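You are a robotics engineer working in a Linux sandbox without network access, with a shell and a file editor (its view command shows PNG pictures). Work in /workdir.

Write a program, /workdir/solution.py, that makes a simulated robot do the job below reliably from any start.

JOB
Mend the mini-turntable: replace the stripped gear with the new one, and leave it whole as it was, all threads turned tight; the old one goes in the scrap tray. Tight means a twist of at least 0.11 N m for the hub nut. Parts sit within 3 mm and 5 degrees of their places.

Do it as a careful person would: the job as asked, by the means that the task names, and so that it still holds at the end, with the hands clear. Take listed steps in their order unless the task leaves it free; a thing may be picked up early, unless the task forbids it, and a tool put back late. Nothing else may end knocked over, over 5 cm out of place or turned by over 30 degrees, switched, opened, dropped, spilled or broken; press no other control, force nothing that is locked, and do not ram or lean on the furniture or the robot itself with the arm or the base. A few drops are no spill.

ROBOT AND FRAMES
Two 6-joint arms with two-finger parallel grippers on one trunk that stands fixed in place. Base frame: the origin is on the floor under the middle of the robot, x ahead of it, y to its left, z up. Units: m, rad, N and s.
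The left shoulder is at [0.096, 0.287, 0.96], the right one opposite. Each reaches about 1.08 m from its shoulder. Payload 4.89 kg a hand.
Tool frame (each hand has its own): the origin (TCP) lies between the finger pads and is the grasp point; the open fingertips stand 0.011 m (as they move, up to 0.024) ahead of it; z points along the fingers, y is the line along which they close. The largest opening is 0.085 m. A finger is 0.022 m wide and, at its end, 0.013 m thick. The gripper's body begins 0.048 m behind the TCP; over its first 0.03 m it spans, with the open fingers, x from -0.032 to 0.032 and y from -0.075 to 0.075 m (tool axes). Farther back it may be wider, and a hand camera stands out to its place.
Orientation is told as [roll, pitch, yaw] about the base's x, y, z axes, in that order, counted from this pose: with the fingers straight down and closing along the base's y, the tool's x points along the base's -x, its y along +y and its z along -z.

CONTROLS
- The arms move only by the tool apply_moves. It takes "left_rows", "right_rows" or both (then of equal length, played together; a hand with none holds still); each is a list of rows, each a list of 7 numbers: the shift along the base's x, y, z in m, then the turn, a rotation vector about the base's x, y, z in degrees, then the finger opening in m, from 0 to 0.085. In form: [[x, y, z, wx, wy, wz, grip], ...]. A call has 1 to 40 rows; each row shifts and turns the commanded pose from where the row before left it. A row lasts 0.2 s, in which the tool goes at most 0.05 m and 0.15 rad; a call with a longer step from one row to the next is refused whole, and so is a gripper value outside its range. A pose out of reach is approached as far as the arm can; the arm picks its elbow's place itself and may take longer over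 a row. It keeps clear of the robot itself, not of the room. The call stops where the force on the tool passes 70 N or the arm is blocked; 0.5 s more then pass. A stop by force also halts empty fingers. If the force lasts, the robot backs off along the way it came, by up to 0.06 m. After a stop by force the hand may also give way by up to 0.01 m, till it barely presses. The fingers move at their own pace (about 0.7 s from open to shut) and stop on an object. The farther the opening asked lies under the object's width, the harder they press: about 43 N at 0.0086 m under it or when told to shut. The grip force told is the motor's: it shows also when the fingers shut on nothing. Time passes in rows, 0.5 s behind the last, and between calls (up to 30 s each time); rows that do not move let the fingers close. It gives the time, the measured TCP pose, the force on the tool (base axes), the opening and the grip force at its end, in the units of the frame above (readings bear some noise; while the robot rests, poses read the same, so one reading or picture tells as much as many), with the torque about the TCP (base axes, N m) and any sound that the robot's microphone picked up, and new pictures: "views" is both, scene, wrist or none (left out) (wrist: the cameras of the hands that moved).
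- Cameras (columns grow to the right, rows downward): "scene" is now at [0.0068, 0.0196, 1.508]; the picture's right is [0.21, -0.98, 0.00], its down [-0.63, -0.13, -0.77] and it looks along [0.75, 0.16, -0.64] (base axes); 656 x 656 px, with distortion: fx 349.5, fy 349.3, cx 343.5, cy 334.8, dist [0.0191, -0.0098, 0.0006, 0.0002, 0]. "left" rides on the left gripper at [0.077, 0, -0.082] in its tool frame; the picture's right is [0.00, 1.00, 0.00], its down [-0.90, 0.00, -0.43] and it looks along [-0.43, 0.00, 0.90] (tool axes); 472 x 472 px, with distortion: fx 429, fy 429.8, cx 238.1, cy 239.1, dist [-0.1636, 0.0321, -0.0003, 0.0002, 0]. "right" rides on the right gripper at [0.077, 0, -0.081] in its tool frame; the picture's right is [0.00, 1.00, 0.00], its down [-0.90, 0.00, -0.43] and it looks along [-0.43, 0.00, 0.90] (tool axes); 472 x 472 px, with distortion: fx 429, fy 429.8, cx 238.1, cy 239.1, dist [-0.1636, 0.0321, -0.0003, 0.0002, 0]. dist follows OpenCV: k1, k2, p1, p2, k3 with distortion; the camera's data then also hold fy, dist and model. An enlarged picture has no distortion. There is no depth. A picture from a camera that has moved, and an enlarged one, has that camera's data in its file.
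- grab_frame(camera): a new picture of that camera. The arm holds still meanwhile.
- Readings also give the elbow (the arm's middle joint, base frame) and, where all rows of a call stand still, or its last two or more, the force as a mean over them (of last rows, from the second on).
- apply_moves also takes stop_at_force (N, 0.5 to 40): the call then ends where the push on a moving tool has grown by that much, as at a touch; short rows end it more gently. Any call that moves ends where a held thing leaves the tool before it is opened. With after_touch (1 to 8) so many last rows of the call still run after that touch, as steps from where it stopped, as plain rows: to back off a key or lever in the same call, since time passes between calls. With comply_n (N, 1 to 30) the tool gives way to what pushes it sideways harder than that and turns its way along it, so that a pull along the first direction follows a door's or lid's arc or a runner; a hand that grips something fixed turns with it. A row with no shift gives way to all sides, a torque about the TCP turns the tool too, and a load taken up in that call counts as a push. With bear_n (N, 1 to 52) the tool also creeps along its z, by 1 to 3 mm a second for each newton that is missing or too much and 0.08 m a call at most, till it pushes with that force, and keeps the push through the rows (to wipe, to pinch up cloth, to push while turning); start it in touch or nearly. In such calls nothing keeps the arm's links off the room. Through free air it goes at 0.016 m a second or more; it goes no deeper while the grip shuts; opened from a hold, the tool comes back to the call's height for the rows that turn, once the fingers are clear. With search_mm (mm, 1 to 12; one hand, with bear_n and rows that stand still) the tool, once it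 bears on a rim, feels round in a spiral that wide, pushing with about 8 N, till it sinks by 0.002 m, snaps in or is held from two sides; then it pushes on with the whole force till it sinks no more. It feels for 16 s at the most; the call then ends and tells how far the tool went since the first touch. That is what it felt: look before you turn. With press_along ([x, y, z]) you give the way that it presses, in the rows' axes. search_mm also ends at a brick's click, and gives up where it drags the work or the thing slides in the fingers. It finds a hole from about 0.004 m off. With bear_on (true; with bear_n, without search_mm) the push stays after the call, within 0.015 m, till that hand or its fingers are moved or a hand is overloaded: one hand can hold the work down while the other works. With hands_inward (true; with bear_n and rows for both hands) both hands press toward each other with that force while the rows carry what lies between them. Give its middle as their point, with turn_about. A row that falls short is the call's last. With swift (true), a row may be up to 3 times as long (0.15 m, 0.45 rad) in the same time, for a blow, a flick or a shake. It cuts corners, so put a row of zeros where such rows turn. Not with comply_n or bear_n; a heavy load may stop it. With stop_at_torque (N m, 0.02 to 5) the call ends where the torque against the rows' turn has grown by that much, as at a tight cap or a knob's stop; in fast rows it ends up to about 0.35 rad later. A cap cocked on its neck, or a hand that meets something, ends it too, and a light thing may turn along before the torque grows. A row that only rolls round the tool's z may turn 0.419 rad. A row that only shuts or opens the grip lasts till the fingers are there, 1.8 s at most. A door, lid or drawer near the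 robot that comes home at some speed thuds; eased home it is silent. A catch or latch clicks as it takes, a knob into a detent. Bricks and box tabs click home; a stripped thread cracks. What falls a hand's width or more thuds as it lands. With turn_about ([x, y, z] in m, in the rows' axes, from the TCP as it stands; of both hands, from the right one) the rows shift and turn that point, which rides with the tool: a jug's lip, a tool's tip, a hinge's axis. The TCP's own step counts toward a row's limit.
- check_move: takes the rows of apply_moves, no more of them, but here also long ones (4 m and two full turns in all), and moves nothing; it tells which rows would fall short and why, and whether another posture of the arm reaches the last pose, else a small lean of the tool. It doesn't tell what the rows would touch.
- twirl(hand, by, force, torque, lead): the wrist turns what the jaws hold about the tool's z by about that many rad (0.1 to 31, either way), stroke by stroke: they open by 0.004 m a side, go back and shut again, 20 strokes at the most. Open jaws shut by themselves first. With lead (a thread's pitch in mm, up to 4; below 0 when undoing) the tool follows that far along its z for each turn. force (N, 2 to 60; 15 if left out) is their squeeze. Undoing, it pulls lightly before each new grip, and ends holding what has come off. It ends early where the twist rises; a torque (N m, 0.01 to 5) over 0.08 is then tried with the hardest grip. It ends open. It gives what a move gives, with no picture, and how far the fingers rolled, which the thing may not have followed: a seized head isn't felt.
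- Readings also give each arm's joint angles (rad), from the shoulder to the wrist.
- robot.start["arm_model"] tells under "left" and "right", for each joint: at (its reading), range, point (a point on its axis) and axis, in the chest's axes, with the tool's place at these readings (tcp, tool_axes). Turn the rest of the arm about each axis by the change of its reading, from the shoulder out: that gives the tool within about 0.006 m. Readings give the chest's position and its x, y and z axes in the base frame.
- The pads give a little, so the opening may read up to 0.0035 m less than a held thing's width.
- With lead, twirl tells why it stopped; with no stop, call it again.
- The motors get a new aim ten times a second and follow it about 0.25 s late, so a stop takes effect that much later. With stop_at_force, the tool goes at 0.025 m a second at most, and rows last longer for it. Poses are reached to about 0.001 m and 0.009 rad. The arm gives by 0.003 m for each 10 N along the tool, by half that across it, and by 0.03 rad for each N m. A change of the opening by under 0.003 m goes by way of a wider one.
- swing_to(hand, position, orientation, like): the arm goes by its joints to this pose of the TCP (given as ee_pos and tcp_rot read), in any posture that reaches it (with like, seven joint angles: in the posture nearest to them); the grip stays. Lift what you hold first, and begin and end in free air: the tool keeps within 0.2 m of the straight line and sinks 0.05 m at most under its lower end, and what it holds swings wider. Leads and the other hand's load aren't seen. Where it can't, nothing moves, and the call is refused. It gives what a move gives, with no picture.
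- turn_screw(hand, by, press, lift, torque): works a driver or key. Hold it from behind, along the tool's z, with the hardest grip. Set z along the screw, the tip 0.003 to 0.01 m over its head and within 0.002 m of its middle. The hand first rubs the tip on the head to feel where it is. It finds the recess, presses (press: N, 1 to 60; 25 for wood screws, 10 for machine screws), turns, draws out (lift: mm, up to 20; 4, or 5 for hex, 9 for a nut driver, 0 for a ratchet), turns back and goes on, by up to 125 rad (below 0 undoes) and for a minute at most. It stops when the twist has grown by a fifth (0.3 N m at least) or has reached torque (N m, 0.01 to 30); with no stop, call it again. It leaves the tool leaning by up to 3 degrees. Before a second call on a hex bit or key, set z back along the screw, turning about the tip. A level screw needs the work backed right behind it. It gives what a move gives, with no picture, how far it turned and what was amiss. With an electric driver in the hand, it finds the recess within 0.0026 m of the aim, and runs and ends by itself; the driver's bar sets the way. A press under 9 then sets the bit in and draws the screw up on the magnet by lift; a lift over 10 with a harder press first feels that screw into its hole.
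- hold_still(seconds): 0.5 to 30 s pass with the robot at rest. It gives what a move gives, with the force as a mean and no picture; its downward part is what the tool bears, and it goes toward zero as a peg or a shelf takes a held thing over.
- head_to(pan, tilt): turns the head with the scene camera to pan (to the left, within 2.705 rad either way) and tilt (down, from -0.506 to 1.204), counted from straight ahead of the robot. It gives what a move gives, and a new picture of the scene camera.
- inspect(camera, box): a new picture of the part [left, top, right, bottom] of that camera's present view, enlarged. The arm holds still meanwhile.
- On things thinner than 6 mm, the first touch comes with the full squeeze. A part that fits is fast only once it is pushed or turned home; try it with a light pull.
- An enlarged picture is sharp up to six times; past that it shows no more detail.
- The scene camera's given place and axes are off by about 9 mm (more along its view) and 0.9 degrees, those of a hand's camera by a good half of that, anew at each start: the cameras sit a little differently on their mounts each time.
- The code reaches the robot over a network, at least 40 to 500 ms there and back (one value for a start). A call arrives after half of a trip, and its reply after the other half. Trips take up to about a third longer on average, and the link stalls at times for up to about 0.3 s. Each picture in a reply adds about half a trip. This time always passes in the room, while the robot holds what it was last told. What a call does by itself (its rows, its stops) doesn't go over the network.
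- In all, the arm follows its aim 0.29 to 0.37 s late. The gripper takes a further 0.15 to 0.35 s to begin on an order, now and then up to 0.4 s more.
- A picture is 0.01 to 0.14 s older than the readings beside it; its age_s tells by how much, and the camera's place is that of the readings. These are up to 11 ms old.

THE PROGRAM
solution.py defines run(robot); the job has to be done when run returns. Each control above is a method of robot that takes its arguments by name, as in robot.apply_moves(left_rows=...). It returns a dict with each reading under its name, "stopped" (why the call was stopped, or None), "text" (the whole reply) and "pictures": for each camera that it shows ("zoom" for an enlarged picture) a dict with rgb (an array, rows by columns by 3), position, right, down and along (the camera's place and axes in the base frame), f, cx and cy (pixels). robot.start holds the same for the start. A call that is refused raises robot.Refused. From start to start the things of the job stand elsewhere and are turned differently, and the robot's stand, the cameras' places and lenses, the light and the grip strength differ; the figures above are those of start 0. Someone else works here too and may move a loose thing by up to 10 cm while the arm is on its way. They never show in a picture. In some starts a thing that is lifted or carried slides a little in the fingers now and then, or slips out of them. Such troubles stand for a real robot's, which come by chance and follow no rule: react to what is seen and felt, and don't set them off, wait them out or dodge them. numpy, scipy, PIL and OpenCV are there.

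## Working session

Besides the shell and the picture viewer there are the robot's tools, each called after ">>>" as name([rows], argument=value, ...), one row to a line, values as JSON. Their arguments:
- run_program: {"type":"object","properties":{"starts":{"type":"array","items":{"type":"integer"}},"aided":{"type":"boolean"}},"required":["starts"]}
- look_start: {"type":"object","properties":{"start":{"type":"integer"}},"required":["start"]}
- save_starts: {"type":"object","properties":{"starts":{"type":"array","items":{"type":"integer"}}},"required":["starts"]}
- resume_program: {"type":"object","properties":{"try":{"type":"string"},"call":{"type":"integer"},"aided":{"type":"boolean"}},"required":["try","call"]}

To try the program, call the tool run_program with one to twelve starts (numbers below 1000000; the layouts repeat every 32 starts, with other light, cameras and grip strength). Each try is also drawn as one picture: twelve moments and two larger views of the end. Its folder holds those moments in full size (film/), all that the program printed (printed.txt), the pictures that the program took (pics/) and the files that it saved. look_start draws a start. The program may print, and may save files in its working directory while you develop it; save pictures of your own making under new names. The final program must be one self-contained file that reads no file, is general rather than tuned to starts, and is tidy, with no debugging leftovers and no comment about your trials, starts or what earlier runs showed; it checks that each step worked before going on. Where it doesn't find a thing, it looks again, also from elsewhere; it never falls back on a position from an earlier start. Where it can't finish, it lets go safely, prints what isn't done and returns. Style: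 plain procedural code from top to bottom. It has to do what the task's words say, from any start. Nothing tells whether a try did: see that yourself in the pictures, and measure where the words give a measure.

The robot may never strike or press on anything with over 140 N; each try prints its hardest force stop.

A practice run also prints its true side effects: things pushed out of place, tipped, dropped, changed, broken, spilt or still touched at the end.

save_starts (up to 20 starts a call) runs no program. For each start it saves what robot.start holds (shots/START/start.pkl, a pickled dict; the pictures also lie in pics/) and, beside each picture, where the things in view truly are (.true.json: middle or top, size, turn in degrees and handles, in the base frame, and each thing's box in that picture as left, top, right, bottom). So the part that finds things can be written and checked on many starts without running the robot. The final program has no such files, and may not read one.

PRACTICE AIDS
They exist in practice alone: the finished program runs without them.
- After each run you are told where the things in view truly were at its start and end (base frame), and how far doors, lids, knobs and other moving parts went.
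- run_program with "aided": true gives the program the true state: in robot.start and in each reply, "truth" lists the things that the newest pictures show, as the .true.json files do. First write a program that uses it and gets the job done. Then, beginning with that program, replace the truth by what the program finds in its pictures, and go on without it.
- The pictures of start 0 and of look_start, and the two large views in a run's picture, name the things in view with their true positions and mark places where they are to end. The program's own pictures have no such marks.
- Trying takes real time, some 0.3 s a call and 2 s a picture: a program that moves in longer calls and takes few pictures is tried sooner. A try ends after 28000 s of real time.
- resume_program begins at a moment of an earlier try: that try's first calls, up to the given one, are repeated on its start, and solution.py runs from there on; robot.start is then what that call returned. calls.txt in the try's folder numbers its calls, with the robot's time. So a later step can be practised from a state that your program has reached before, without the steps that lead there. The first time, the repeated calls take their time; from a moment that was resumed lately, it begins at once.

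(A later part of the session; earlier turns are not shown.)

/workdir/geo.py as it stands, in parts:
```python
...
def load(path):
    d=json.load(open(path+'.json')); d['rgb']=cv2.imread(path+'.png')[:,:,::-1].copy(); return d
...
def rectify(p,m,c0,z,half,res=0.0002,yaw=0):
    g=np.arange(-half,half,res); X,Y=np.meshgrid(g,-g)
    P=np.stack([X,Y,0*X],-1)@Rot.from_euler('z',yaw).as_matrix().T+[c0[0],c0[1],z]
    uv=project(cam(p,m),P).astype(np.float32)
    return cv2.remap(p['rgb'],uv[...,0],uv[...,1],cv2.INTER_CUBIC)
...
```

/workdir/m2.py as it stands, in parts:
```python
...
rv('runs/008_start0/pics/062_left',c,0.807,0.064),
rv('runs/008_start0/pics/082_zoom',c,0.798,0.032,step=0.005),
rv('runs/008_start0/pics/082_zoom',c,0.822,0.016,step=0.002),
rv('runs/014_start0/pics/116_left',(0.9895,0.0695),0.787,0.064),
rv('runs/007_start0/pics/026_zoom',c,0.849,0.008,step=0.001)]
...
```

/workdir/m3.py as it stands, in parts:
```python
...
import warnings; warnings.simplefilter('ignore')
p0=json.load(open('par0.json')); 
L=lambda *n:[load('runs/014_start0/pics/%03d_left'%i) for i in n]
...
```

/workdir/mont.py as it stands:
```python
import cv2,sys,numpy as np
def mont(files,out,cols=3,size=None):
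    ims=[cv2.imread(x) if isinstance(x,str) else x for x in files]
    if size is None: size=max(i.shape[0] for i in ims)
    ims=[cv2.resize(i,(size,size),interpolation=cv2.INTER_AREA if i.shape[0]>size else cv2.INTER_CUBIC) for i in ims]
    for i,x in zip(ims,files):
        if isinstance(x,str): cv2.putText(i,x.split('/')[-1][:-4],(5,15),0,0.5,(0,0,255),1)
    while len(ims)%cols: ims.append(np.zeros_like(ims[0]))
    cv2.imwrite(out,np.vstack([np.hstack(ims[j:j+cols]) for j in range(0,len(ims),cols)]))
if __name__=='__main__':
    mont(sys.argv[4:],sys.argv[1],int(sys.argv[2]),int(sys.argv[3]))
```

View /workdir/v/a.png

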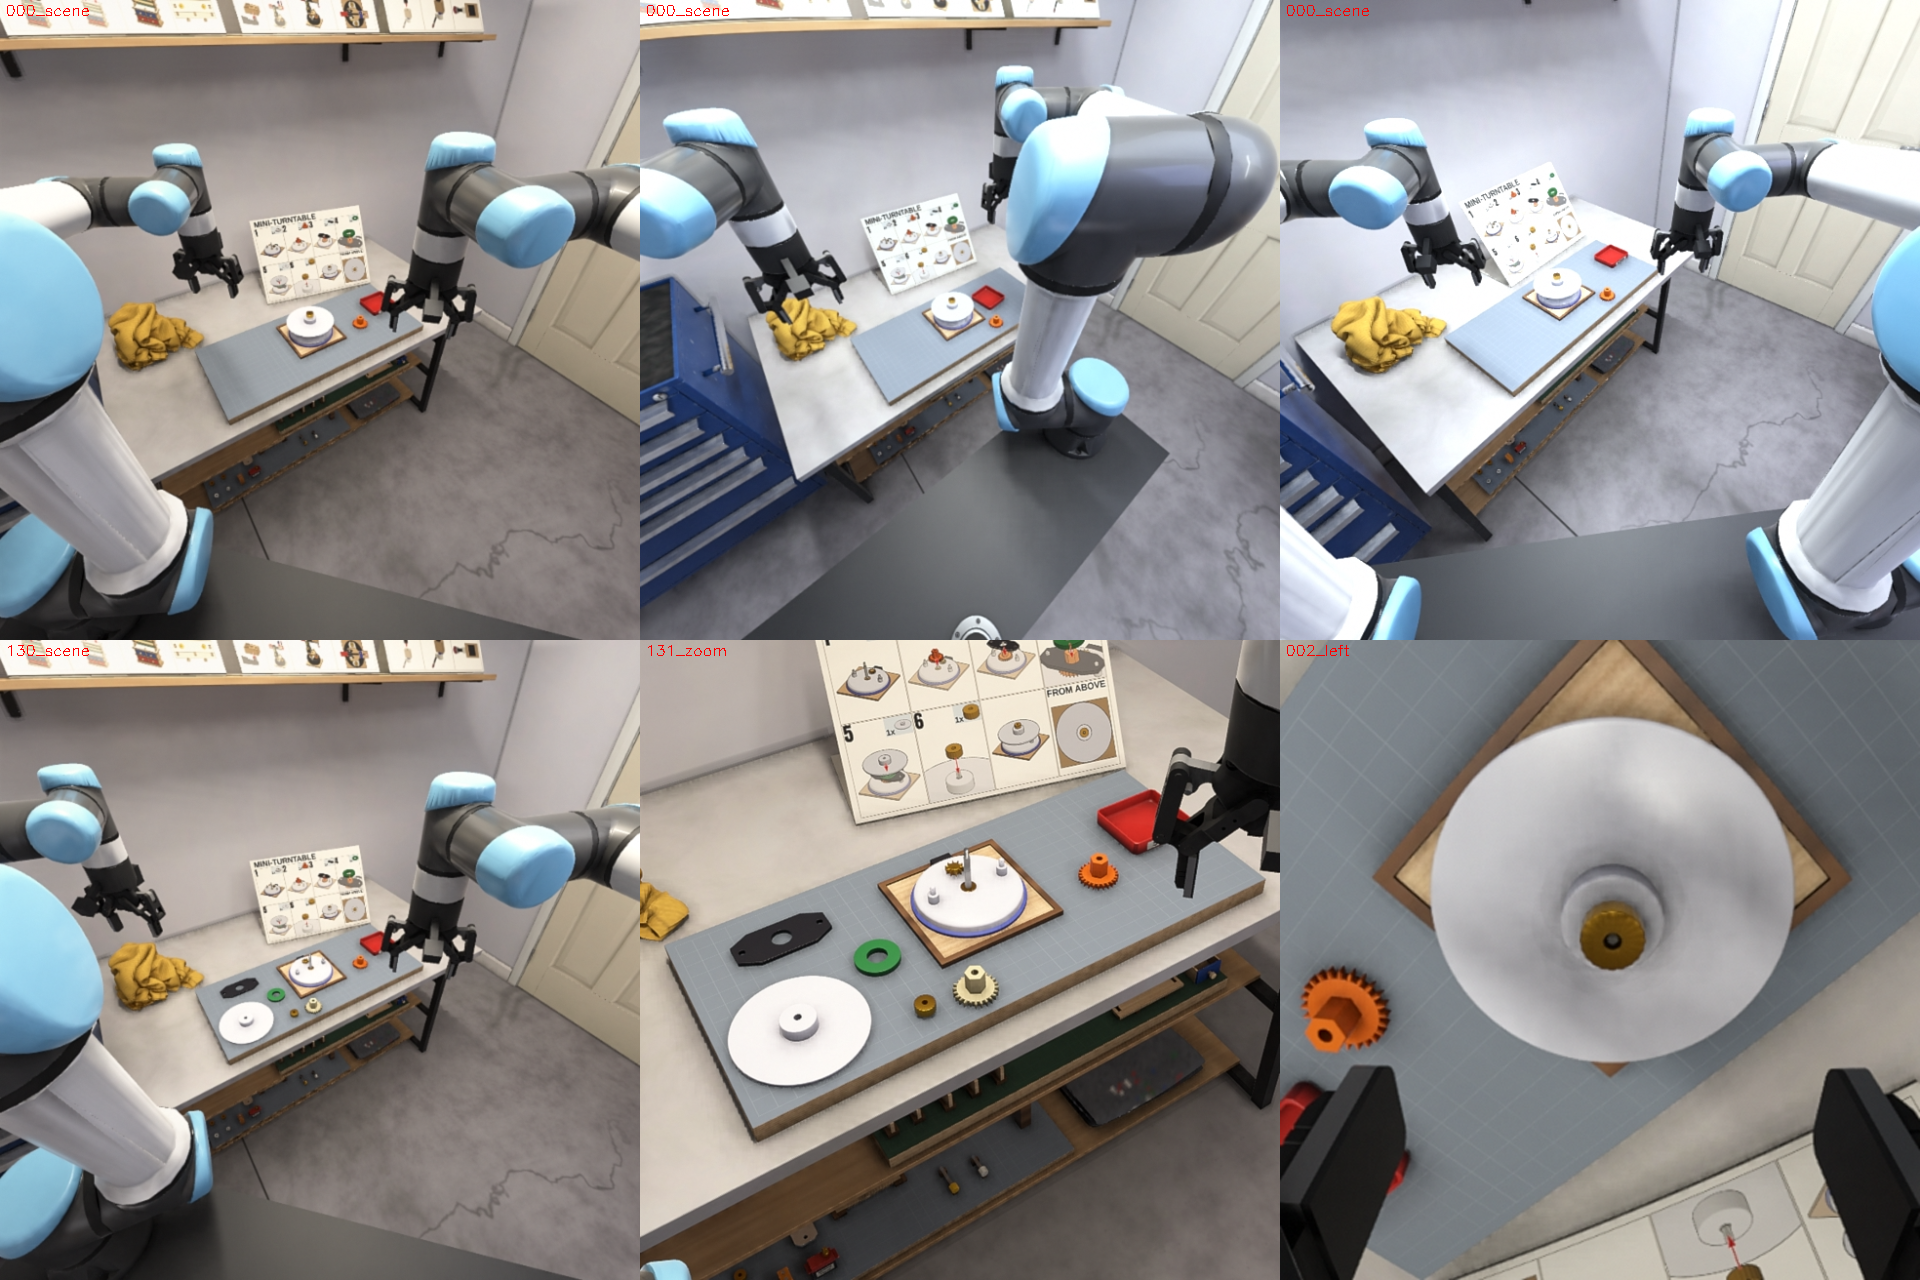

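```bash
cd /workdir && ls runs/007_start0/pics runs/008_start0/pics runs/010_start0/pics runs/006_start0/pics runs/011_start0/pics | grep png | tr '\n' ' '; python3 mont.py v/a.png 6 320 $(ls runs/010_start0/pics/*_left.png | tail -n 30)
```

```text
000_left.png 000_right.png 000_scene.png 005_left.png 008_left.png 011_left.png 014_left.png 023_left.png 025_left.png 026_zoom.png 029_left.png 032_left.png 034_scene.png 039_left.png 041_left.png 042_zoom.png 045_left.png 046_zoom.png 051_left.png 053_left.png 060_left.png 062_left.png 063_zoom.png 066_left.png 069_left.png 075_left.png 077_left.png 078_zoom.png 081_left.png 082_zoom.png 085_left.png 087_left.png 094_left.png 096_left.png 097_zoom.png 099_left.png 100_zoom.png 101_zoom.png 103_zoom.png 108_left.png 111_left.png 114_left.png 118_left.png 121_left.png 125_left.png 128_left.png 131_left.png 135_left.png 138_left.png 142_left.png 145_left.png 149_left.png 152_left.png 155_left.png 159_left.png 163_left.png 166_left.png 169_left.png 172_left.png 177_left.png 180_left.png 183_left.png 186_left.png 187_left.png 191_left.png 194_left.png 197_left.png 213_left.png 
```

View /workdir/v/a.png

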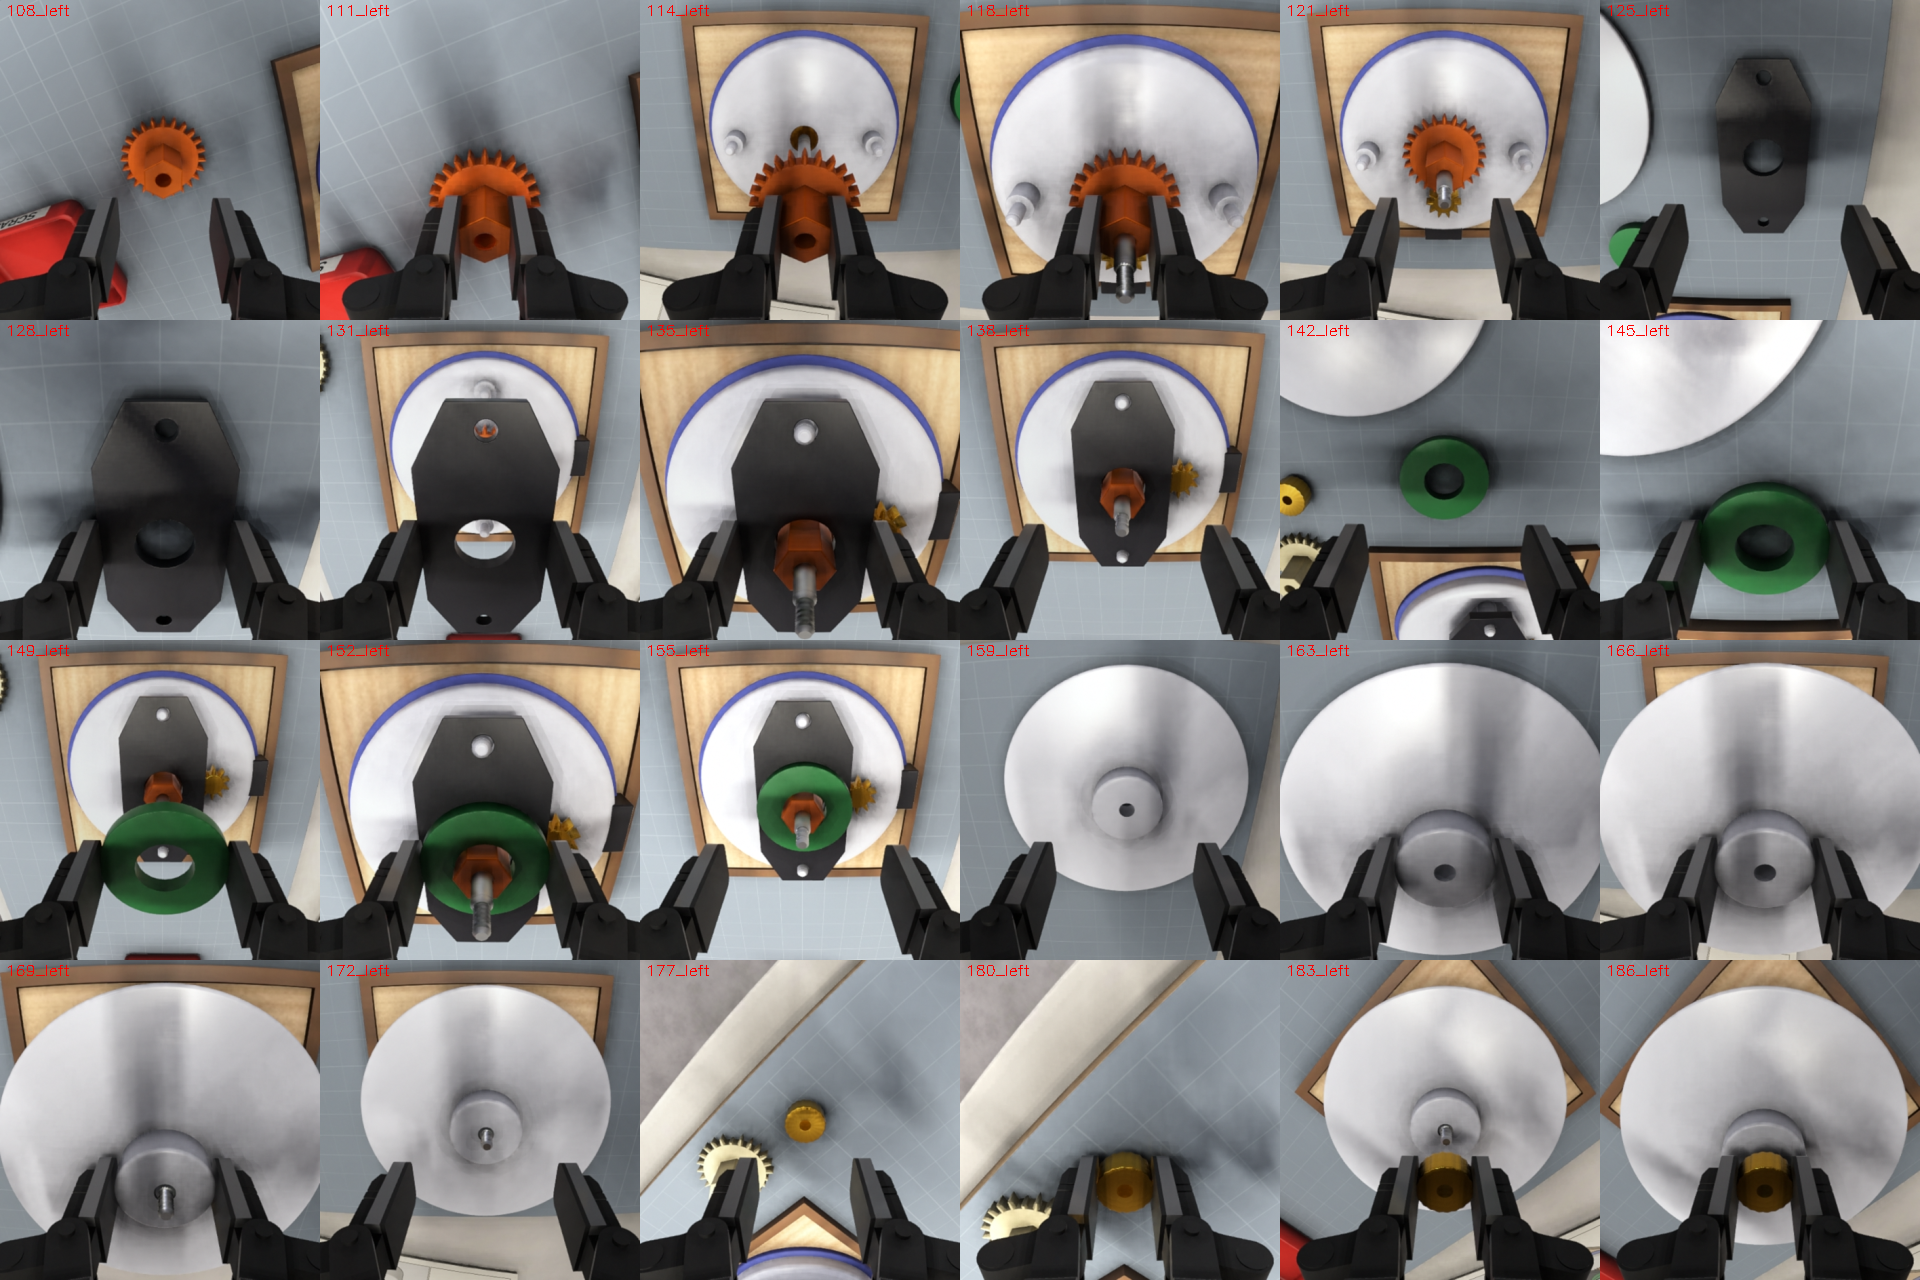

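```bash
cd /workdir && python3 -c "
import pickle,json,numpy as np
s=pickle.load(open('shots/4/start.pkl','rb'))
print(s.keys()); print(json.dumps(s['arm_model'])[:3000])
p=s['pictures']['left']; print({k:v for k,v in p.items() if k!='rgb'})
for i in range(32):
    s=pickle.load(open(f'shots/{i}/start.pkl','rb')); T={}
    for c in ('scene','left','right'):
        for t in json.load(open(f'shots/{i}/pics/000_{c}.true.json'))['things']: T[t['name']]=t
    g=lambda n:(T[n].get('centre') or T[n].get('top'))[:2] if n in T else None
    d=lambda q:None if q is None else (round(np.hypot(q[0]-.06,q[1]-.42),2).item(),round(np.hypot(q[0]-.06,q[1]+.42),2).item())
    print(i,'tt',g('hub nut'),d(g('hub nut')),'gear',g('gear'),d(g('gear')),'tray',g('scrap tray'),d(g('scrap tray')),'L',np.round(s['left_ee_pos'],2),'R',np.round(s['right_ee_pos'],2))
"; tail -n 30 runs/011_start0/printed.txt | cut -c1-400; cat runs/011_start0/calls.txt | tail -n 12 | cut -c1-250
```

```text
dict_keys(['stopped', 'text', 'clock', 'left_ee_pos', 'left_tcp_rot', 'left_wrist_force', 'left_torque', 'left_grip_width', 'left_finger_force', 'left_joint angles', 'left_elbow', 'right_ee_pos', 'right_tcp_rot', 'right_wrist_force', 'right_torque', 'right_grip_width', 'right_finger_force', 'right_joint angles', 'right_elbow', 'chest position', 'chest axes', 'head pan, tilt', 'pictures', 'arm_model'])
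{"left": {"at": [0.62361, 0.26756, 0.0, 1.30394, 1.57167, 1.57115, 0.62343], "range": [[-2.96706, 2.96706], [-1.65806, 1.95477], [0.0, 0.0], [0.03491, 2.86234], [-1.15192, 4.76475], [-2.96706, 2.96706], [-3.05433, 3.05433]], "point": [[0.06, 0.42, 0.0], [-0.0206, 0.308, 0.0], [-0.0206, 0.308, 0.0], [0.1471, 0.3487, 0.4099], [0.4653, 0.1198, 0.4096], [0.3912, 0.0167, 0.4096], [0.4724, -0.0417, 0.3096]], "axis": [[0.0, 0.0, -1.0], [0.584, 0.8118, 0.0], [0.0, 0.0, 0.0], [0.584, 0.8118, 0.0], [-0.584, -0.8118, 0.0], [0.8118, -0.584, 0.0001], [-0.0002, -0.0002, 1.0]], "slides": [false, false, false, false, false, false, false], "tcp": [0.4724, -0.0417, 0.1676], "tool_axes": [[-1.0, 0.0001, -0.0002], [0.0001, 1.0, 0.0002], [0.0002, 0.0002, -1.0]]}, "right": {"at": [-0.59516, -0.04869, 0.0, 1.64131, 1.59453, 1.5701, -0.59463], "range": [[-2.96706, 2.96706], [-1.65806, 1.95477], [0.0, 0.0], [0.03491, 2.86234], [-1.15192, 4.76475], [-2.96706, 2.96706], [-3.05433, 3.05433]], "point": [[0.06, -0.42, 0.0], [0.1374, -0.3057, 0.0], [0.1374, -0.3057, 0.0], [0.0468, -0.4026, 0.4245], [0.3713, -0.6223, 0.4159], [0.4425, -0.5172, 0.4159], [0.5255, -0.5733, 0.3161]], "axis": [[0.0, 0.0, 1.0], [0.5607, 0.828, 0.0], [0.0, 0.0, 0.0], [0.5607, 0.828, 0.0], [-0.5607, -0.828, 0.0], [-0.828, 0.5607, -0.0018], [0.0019, -0.0005, -1.0]], "slides": [false, false, false, false, false, false, false], "tcp": [0.5258, -0.5734, 0.1741], "tool_axes": [[-1.0, 0.0006, -0.0019], [0.0006, 1.0, -0.0005], [0.0019, -0.0005, -1.0]]}}
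{'position': array([ 0.3958, -0.0428,  1.2095]), 'right': array([-4.e-04,  1.e+00,  3.e-04]), 'down': array([9.019e-01, 2.000e-04, 4.319e-01]), 'along': array([ 4.319e-01,  4.000e-04, -9.019e-01]), 'f': 429.0, 'cx': 238.1, 'cy': 239.1, 'fy': 429.8, 'dist': array([-0.1636,  0.0321, -0.0003,  0.0002,  0.    ]), 'model': 'radial', 'age_s': 0.08}
0 tt [0.796, 0.265] (0.75, 1.01) gear [0.873, 0.115] (0.87, 0.97) tray [0.99, 0.07] (0.99, 1.05) L [0.58 0.42 1.06] R [ 0.47 -0.04  1.12]
1 tt [0.796, 0.124] (0.79, 0.92) gear [0.874, -0.085] (0.96, 0.88) tray [0.99, -0.071] (1.05, 0.99) L [0.57 0.27 1.1 ] R [ 0.58 -0.17  1.03]
2 tt [0.76, 0.23] (0.73, 0.96) gear [0.703, 0.116] (0.71, 0.84) tray [0.955, 0.035] (0.97, 1.0) L [0.6  0.5  1.13] R [ 0.55 -0.09  1.03]
3 tt [0.831, 0.159] (0.81, 0.96) gear [0.767, 0.047] (0.8, 0.85) tray [0.907, -0.09] (0.99, 0.91) L [0.64 0.42 1.11] R [ 0.55 -0.13  1.04]
4 tt [0.6, -0.425] (1.0, 0.54) gear [0.479, -0.527] (1.04, 0.43) tray [0.595, -0.585] (1.14, 0.56) L [ 0.47 -0.04  1.13] R [ 0.53 -0.57  1.13]
5 tt [0.55, -0.425] (0.98, 0.49) gear [0.427, -0.433] (0.93, 0.37) tray [0.518, -0.622] (1.14, 0.5) L [ 0.56 -0.02  1.08] R [ 0.38 -0.57  1.06]
6 tt [0.796, 0.053] (0.82, 0.87) gear [0.769, -0.101] (0.88, 0.78) tray [0.88, -0.166] (1.01, 0.86) L [0.56 0.31 1.08] R [ 0.6  -0.19  1.11]
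7 tt [0.796, 0.053] (0.82, 0.87) gear [0.78, -0.121] (0.9, 0.78) tray [0.9, -0.072] (0.97, 0.91) L [0.59 0.25 1.08] R [ 0.53 -0.18  1.11]
8 tt [0.76, 0.159] (0.75, 0.91) gear [0.821, -0.067] (0.9, 0.84) tray [0.955, -0.036] (1.0, 0.97) L [0.58 0.32 1.1 ] R [ 0.6  -0.22  1.13]
9 tt [0.796, 0.053] (0.82, 0.87) gear [0.83, -0.18] (0.98, 0.81) tray [0.99, -0.142] (1.09, 0.97) L [0.53 0.18 1.04] R [ 0.55 -0.28  1.1 ]
10 tt [0.796, 0.124] (0.79, 0.92) gear [0.839, -0.107] (0.94, 0.84) tray [0.99, -0.071] (1.05, 0.99) L [0.6  0.32 1.06] R [ 0.54 -0.16  1.08]
11 tt [0.76, 0.088] (0.77, 0.86) gear [0.88, 0.017] (0.91, 0.93) tray [0.816, -0.089] (0.91, 0.83) L [0.58 0.28 1.03] R [ 0.52 -0.22  1.1 ]
12 tt [0.76, 0.23] (0.73, 0.96) gear [0.807, -0.024] (0.87, 0.85) tray [0.866, 0.069] (0.88, 0.94) L [0.49 0.35 1.09] R [ 0.56 -0.05  1.07]
13 tt [0.76, 0.159] (0.75, 0.91) gear [0.888, 0.062] (0.9, 0.96) tray [0.955, -0.036] (1.0, 0.97) L [0.51 0.36 1.07] R [ 0.55 -0.1   1.13]
14 tt [0.831, 0.088] (0.84, 0.92) gear [0.835, -0.115] (0.94, 0.83) tray [0.934, -0.056] (1.0, 0.95) L [0.67 0.32 1.06] R [ 0.55 -0.24  1.03]
15 tt [0.796, 0.124] (0.79, 0.92) gear [0.88, -0.007] (0.92, 0.92) tray [0.99, -0.071] (1.05, 0.99) L [0.66 0.32 1.03] R [ 0.56 -0.2   1.03]
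16 tt [0.6, -0.375] (0.96, 0.54) gear [0.458, -0.487] (0.99, 0.4) tray [0.611, -0.525] (1.09, 0.56) L [ 0.47 -0.08  1.07] R [ 0.46 -0.54  1.13]
17 tt [0.76, 0.23] (0.73, 0.96) gear [0.828, 0.003] (0.87, 0.88) tray [0.873, 0.148] (0.86, 0.99) L [0.56 0.35 1.04] R [ 0.56 -0.04  1.04]
18 tt [0.796, 0.053] (0.82, 0.87) gear [0.856, -0.072] (0.94, 0.87) tray [0.99, -0.142] (1.09, 0.97) L [0.53 0.29 1.03] R [ 0.6  -0.32  1.05]
19 tt [0.866, 0.053] (0.89, 0.93) gear [0.846, -0.103] (0.94, 0.85) tray [1.061, -0.142] (1.15, 1.04) L [0.61 0.25 1.04] R [ 0.59 -0.24  1.05]
20 tt [0.831, 0.23] (0.79, 1.01) gear [0.895, 0.106] (0.89, 0.99) tray [0.966, 0.015] (0.99, 1.01) L [0.49 0.35 1.13] R [ 0.55 -0.08  1.12]
21 tt [0.796, 0.053] (0.82, 0.87) gear [0.867, -0.197] (1.02, 0.84) tray [0.99, -0.142] (1.09, 0.97) L [0.58 0.29 1.08] R [ 0.59 -0.2   1.09]
22 tt [0.831, 0.23] (0.79, 1.01) gear [0.785, 0.085] (0.8, 0.88) tray [0.965, 0.131] (0.95, 1.06) L [0.59 0.53 1.04] R [ 0.59 -0.12  1.07]
23 tt [0.796, 0.265] (0.75, 1.01) gear [0.894, 0.03] (0.92, 0.95) tray [0.99, 0.07] (0.99, 1.05) L [0.48 0.41 1.09] R [ 0.55 -0.1   1.05]
24 tt [0.796, 0.053] (0.82, 0.87) gear [0.846, -0.162] (0.98, 0.83) tray [0.99, -0.142] (1.09, 0.97) L [0.53 0.17 1.06] R [ 0.59 -0.25  1.04]
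25 tt [0.831, 0.159] (0.81, 0.96) gear [0.865, -0.085] (0.95, 0.87) tray [0.956, 0.024] (0.98, 1.0) L [0.64 0.33 1.09] R [ 0.55 -0.1   1.07]
26 tt [0.796, 0.194] (0.77, 0.96) gear [0.733, 0.047] (0.77, 0.82) tray [0.906, 0.087] (0.91, 0.99) L [0.53 0.39 1.08] R [ 0.55 -0.12  1.05]
27 tt [0.796, 0.053] (0.82, 0.87) gear [0.848, -0.207] (1.01, 0.82) tray [0.921, -0.083] (1.0, 0.92) L [0.65 0.25 1.05] R [ 0.63 -0.27  1.05]
28 tt [0.796, 0.194] (0.77, 0.96) gear [0.854, -0.051] (0.92, 0.88) tray [0.99, 0.0] (1.02, 1.02) L [0.54 0.27 1.05] R [ 0.6  -0.17  1.12]
29 tt [0.796, 0.194] (0.77, 0.96) gear [0.82, -0.011] (0.87, 0.86) tray [0.905, 0.083] (0.91, 0.98) L [0.57 0.44 1.13] R [ 0.55 -0.11  1.06]
30 tt [0.76, 0.159] (0.75, 0.91) gear [0.785, -0.019] (0.85, 0.83) tray [0.876, -0.084] (0.96, 0.88) L [0.51 0.24 1.05] R [ 0.6  -0.19  1.1 ]
31 tt [0.76, 0.088] (0.77, 0.86) gear [0.812, -0.068] (0.9, 0.83) tray [0.955, -0.106] (1.04, 0.95) L [0.52 0.22 1.11] R [ 0.56 -0.24  1.06]
chest axes: [[1.0, 0.0, 0.0], [0.0, 1.0, 0.0], [0.0, 0.0, 1.0]]
head pan, tilt: [0.208, 0.7]
fingers rolled: 7.54
strokes: 5
stopped: the twist at the wrist rose to the torque asked for
== fingers | clock: 602.0 ; ee_pos: [0.7952, 0.2657, 0.8726] ; tcp_rot: [-0.024, -0.014, -0.093] ; wrist_force: [1.3, 0.3, 1.1] ; mean force: [-0.09, 0.23, 0.16] ; torque: [-0.17, 0.03, 0.01] ; grip_width: 0.0239 ; finger_force: 43.3
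== turn | clock: 603.3 ; ee_pos: [0.7952, 0.2658, 0.8726] ; tcp_rot: [-0.026, -0.014, -0.105] ; wrist_force: [-0.4, 0.5, 0.5] ; mean force: [0.25, 0.37, -0.27] ; torque: [-0.06, 0.05, 0.16] ; grip_width: 0.0239 ; finger_force: 43.0
== turn | clock: 604.6 ; ee_pos: [0.7953, 0.2657, 0.8727] ; tcp_rot: [-0.024, -0.012, -0.121] ; wrist_force: [0.4, -0.1, -0.1] ; mean force: [0.3, -0.07, 0.09] ; torque: [-0.03, 0.02, 0.18] ; grip_width: 0.0239 ; finger_force: 42.5
== turn | clock: 606.0 ; ee_pos: [0.7953, 0.2657, 0.8727] ; tcp_rot: [-0.024, -0.012, -0.136] ; wrist_force: [0.5, -1.0, 0.1] ; mean force: [0.05, 0.25, 0.2] ; torque: [-0.07, 0.01, 0.15] ; grip_width: 0.0239 ; finger_force: 42.5
== turn | clock: 607.3 ; ee_pos: [0.7953, 0.2657, 0.8727] ; tcp_rot: [-0.026, -0.012, -0.157] ; wrist_force: [-0.5, 0.3, -0.5] ; mean force: [0.27, 0.01, 0.58] ; torque: [-0.02, -0.04, 0.13] ; grip_width: 0.0239 ; finger_force: 42.5
== turn | clock: 608.9 ; ee_pos: [0.7952, 0.2656, 0.8756] ; tcp_rot: [-0.019, -0.017, -0.181] ; wrist_force: [0.0, -0.4, 1.3] ; mean force: [-0.74, -0.03, 4.08] ; torque: [-0.02, 0.0, -0.04] ; grip_width: 0.0 ; finger_force: 34.8 ; stopped in row 3 (left hand): the held thing left the tool; the commanded pose is now the measured one
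== turn | clock: 610.2 ; ee_pos: [0.7952, 0.2656, 0.8757] ; tcp_rot: [-0.019, -0.017, -0.201] ; wrist_force: [-0.1, 0.2, 0.6] ; mean force: [-0.02, 0.07, 0.14] ; torque: [0.01, -0.05, -0.01] ; grip_width: 0.0 ; finger_force: 34.5
== turn | clock: 611.6 ; ee_pos: [0.7952, 0.2656, 0.8757] ; tcp_rot: [-0.019, -0.018, -0.218] ; wrist_force: [0.4, 0.1, 0.1] ; mean force: [-0.11, 0.01, 0.01] ; torque: [0.0, -0.01, -0.02] ; grip_width: 0.0 ; finger_force: 34.8
== turn | clock: 612.9 ; ee_pos: [0.7952, 0.2656, 0.8757] ; tcp_rot: [-0.019, -0.017, -0.234] ; wrist_force: [0.7, 0.5, -0.6] ; mean force: [0.1, 0.52, -0.08] ; torque: [-0.02, -0.01, -0.01] ; grip_width: 0.0 ; finger_force: 34.1
== turn | clock: 614.2 ; ee_pos: [0.7952, 0.2657, 0.8757] ; tcp_rot: [-0.019, -0.018, -0.251] ; wrist_force: [-0.2, 0.3, 0.0] ; mean force: [0.01, 0.19, 0.09] ; torque: [-0.01, 0.03, 0.0] ; grip_width: 0.0 ; finger_force: 34.5
== turn | clock: 615.5 ; ee_pos: [0.7952, 0.2656, 0.8756] ; tcp_rot: [-0.019, -0.017, -0.267] ; wrist_force: [-0.4, 0.0, 2.0] ; mean force: [-0.38, -0.35, 2.24] ; torque: [0.03, 0.02, 0.07] ; grip_width: 0.0 ; finger_force: 34.8
== turn | clock: 616.9 ; ee_pos: [0.7951, 0.2657, 0.8757] ; tcp_rot: [-0.019, -0.017, -0.284] ; wrist_force: [0.4, -0.2, 0.3] ; mean force: [-0.21, -0.36, 0.36] ; torque: [0.03, 0.01, 0.02] ; grip_width: 0.0 ; finger_force: 35.0
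== turn | clock: 618.2 ; ee_pos: [0.7951, 0.2656, 0.8756] ; tcp_rot: [-0.017, -0.018, -0.302] ; wrist_force: [-0.5, -0.7, 2.8] ; mean force: [-0.27, -0.14, 2.13] ; torque: [-0.01, 0.01, 0.05] ; grip_width: 0.0 ; finger_force: 34.8
== turn | clock: 619.5 ; ee_pos: [0.795, 0.2655, 0.8756] ; tcp_rot: [-0.017, -0.016, -0.319] ; wrist_force: [-1.1, -0.2, 3.2] ; mean force: [-0.16, -0.17, 2.61] ; torque: [0.04, 0.03, 0.0] ; grip_width: 0.0 ; finger_force: 34.5
== turn | clock: 620.8 ; ee_pos: [0.7949, 0.2655, 0.8756] ; tcp_rot: [-0.017, -0.016, -0.337] ; wrist_force: [-0.3, -0.4, 0.6] ; mean force: [-0.2, -0.13, 0.57] ; torque: [-0.06, 0.0, -0.03] ; grip_width: 0.0 ; finger_force: 34.5
   T {'name': 'gear', 'centre': [0.795, 0.265, 0.806], 'size': [0.051, 0.051, 0.032], 'yaw': 134.0, 'tilt': 0, 'foot_top_z': [0.79, 0.822]}
   T {'name': 'gear bridge', 'centre': [0.796, 0.265, 0.804], 'size': [0.116, 0.054, 0.006], 'yaw': -45.0, 'tilt': 0, 'foot_top_z': [0.801, 0.807]}
   T {'name': 'slip ring', 'centre': [0.796, 0.264, 0.811], 'size': [0.054, 0.054, 0.008], 'yaw': -45.0, 'tilt': 0, 'foot_top_z': [0.807, 0.815]}
   T {'name': 'mini-turntable platter', 'centre': [0.795, 0.265, 0.826], 'size': [0.15, 0.15, 0.022], 'yaw': -45.0, 'tilt': 0, 'foot_top_z': [0.815, 0.836]}
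   T {'name': 'hub nut', 'centre': [0.795, 0.265, 0.844], 'size': [0.024, 0.024, 0.014], 'yaw': 37.0, 'tilt': 0, 'foot_top_z': [0.837, 0.851]}
   T {'name': 'stripped gear', 'centre': [0.65, 0.218, 0.781], 'size': [0.051, 0.048, 0.032], 'yaw': -45.0, 'tilt': 0, 'foot_top_z': [0.765, 0.797]}
   T {'name': 'scrap tray', 'centre': [0.99, 0.071, 0.776], 'size': [0.1, 0.09, 0.022], 'yaw': -45.0, 'tilt': 0, 'foot_top_z': [0.765, 0.787]}
   T {'name': 'mini-turntable base', 'centre': [0.795, 0.265, 0.807], 'size': [0.152, 0.152, 0.084], 'yaw': -45.0, 'tilt': 0, 'foot_top_z': [0.765, 0.849]}
   T {'name': 'repair board', 'centre': [0.781, 0.251, 0.756], 'size': [0.68, 0.3, 0.033], 'yaw': -45.0, 'tilt': 0, 'foot_top_z': [0.74, 0.773]}
   T {'name': 'turntable leaflet', 'centre': [1.135, 0.344, 0.873], 'size': [0.42, 0.193, 0.265], 'yaw': -58.0, 'tilt': 0, 'foot_top_z': [0.74, 1.005]}
177 607.3 s apply_moves
178 608.9 s apply_moves
179 610.2 s apply_moves
180 611.6 s apply_moves
181 612.9 s apply_moves
182 614.2 s apply_moves
183 615.5 s apply_moves
184 616.9 s apply_moves
185 618.2 s apply_moves
186 619.5 s apply_moves
187 620.8 s apply_moves
188 620.9 s grab_frame
```

```bash
cd /workdir && cat > m4.py <<'EOF'
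from geo import *; from mont import mont
par=json.load(open('par0.json')); m=np.array([par[k] for k in ('tx','ty','tz','rx','ry','rz')])
c=(par['x'],par['y']); dz=0.001
def grid(im,half,res,step=0.01):
    im=im[:,:,::-1].copy()
    for g in np.arange(-np.floor(half/step)*step,half,step):
        k=int(round((g+half)/res))
        ov=im.copy(); cv2.line(ov,(k,0),(k,len(im)),(0,255,255),1); cv2.line(ov,(0,len(im)-k),(len(im),len(im)-k),(0,255,255),1)
        im=cv2.addWeighted(im,0.7,ov,0.3,0)
        cv2.putText(im,'%d'%round(g*1000),(k+1,10),0,0.35,(0,0,255),1); cv2.putText(im,'%d'%round(g*1000),(0,len(im)-k-1),0,0.35,(0,0,255),1)
    return im
def rv(f,c,z,half,yaw=-np.pi/4,step=0.01):
    res=2*half/640
    return grid(rectify(load(f),m,c,z+dz,half,res,yaw)[:640,:640],half,res,step)
ims=[rv('runs/008_start0/pics/082_zoom',c,0.798,0.032,step=0.005),
rv('runs/013_start0/pics/019_left',(0.8725,0.114),0.773,0.032,yaw=np.radians(114),step=0.005),
rv('runs/013_start0/pics/019_left',(0.8725,0.114),0.797,0.032,yaw=np.radians(114),step=0.005),
rv('runs/014_start0/pics/116_left',(0.9895,0.0695),0.787,0.064),
'runs/007_start0/pics/026_zoom.png','runs/008_start0/pics/042_zoom.png']
mont(ims,'v/m.png',3,640)
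EOF
python3 m4.py; for d in 007 008 010; do ls runs/${d}_start0/pics | grep png | tr '\n' ' '; echo; done; cat runs/010_start0/pics/111_left.json
```

```text
023_left.png 025_left.png 026_zoom.png 029_left.png 032_left.png 034_scene.png 039_left.png 041_left.png 042_zoom.png 045_left.png 046_zoom.png 
051_left.png 053_left.png 060_left.png 062_left.png 063_zoom.png 066_left.png 069_left.png 075_left.png 077_left.png 078_zoom.png 081_left.png 082_zoom.png 085_left.png 087_left.png 094_left.png 096_left.png 097_zoom.png 099_left.png 100_zoom.png 101_zoom.png 
103_zoom.png 108_left.png 111_left.png 114_left.png 118_left.png 121_left.png 125_left.png 128_left.png 131_left.png 135_left.png 138_left.png 142_left.png 145_left.png 149_left.png 152_left.png 155_left.png 159_left.png 163_left.png 166_left.png 169_left.png 172_left.png 177_left.png 180_left.png 183_left.png 186_left.png 
{"position": [0.8023, 0.0826, 0.8853], "right": [-0.4083, 0.9128, 0.0073], "down": [0.8259, 0.3659, 0.429], "along": [0.3889, 0.1812, -0.9033], "f": 429.0, "cx": 238.1, "cy": 239.1, "fy": 429.8, "dist": [-0.1636, 0.0321, -0.0003, 0.0002, 0], "model": "radial", "age_s": 0.04}[ WARN:0@1.629] global loadsave.cpp:275 findDecoder imread_('runs/008_start0/pics/042_zoom.png'): can't open/read file: check file path/integrity
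Traceback (most recent call last):
  File "/workdir/m4.py", line 20, in <module>
    mont(ims,'v/m.png',3,640)
    ~~~~^^^^^^^^^^^^^^^^^^^^^
  File "/workdir/mont.py", line 5, in mont
    ims=[cv2.resize(i,(size,size),interpolation=cv2.INTER_AREA if i.shape[0]>size else cv2.INTER_CUBIC) for i in ims]
                                                                  ^^^^^^^
AttributeError: 'NoneType' object has no attribute 'shape'
```

View /workdir/v/m.png

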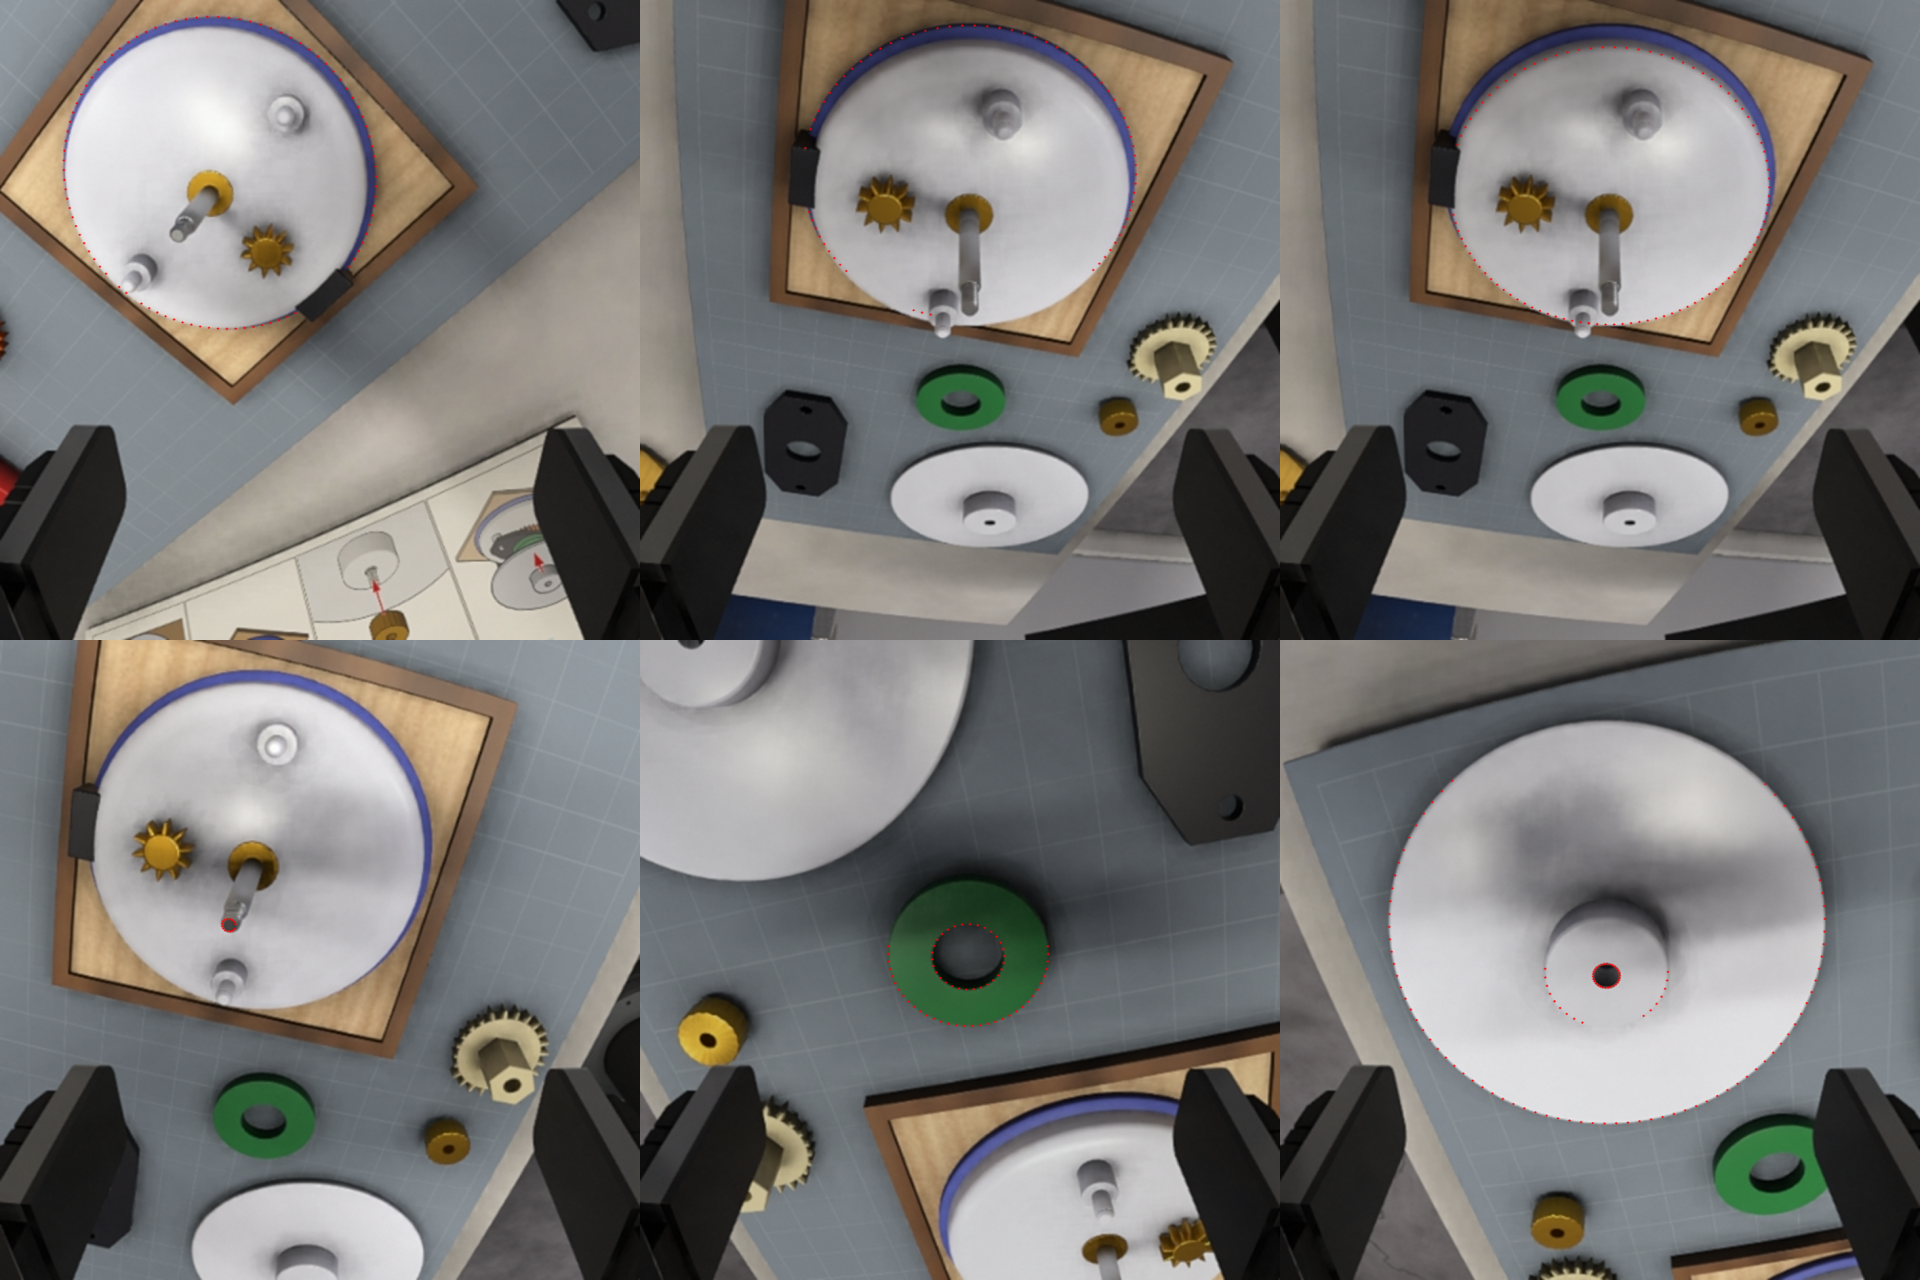

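```bash
cd /workdir && sed -i 's#runs/008_start0/pics/042_zoom#runs/007_start0/pics/042_zoom#' m4.py && python3 m4.py
```

```text
(no output)
```

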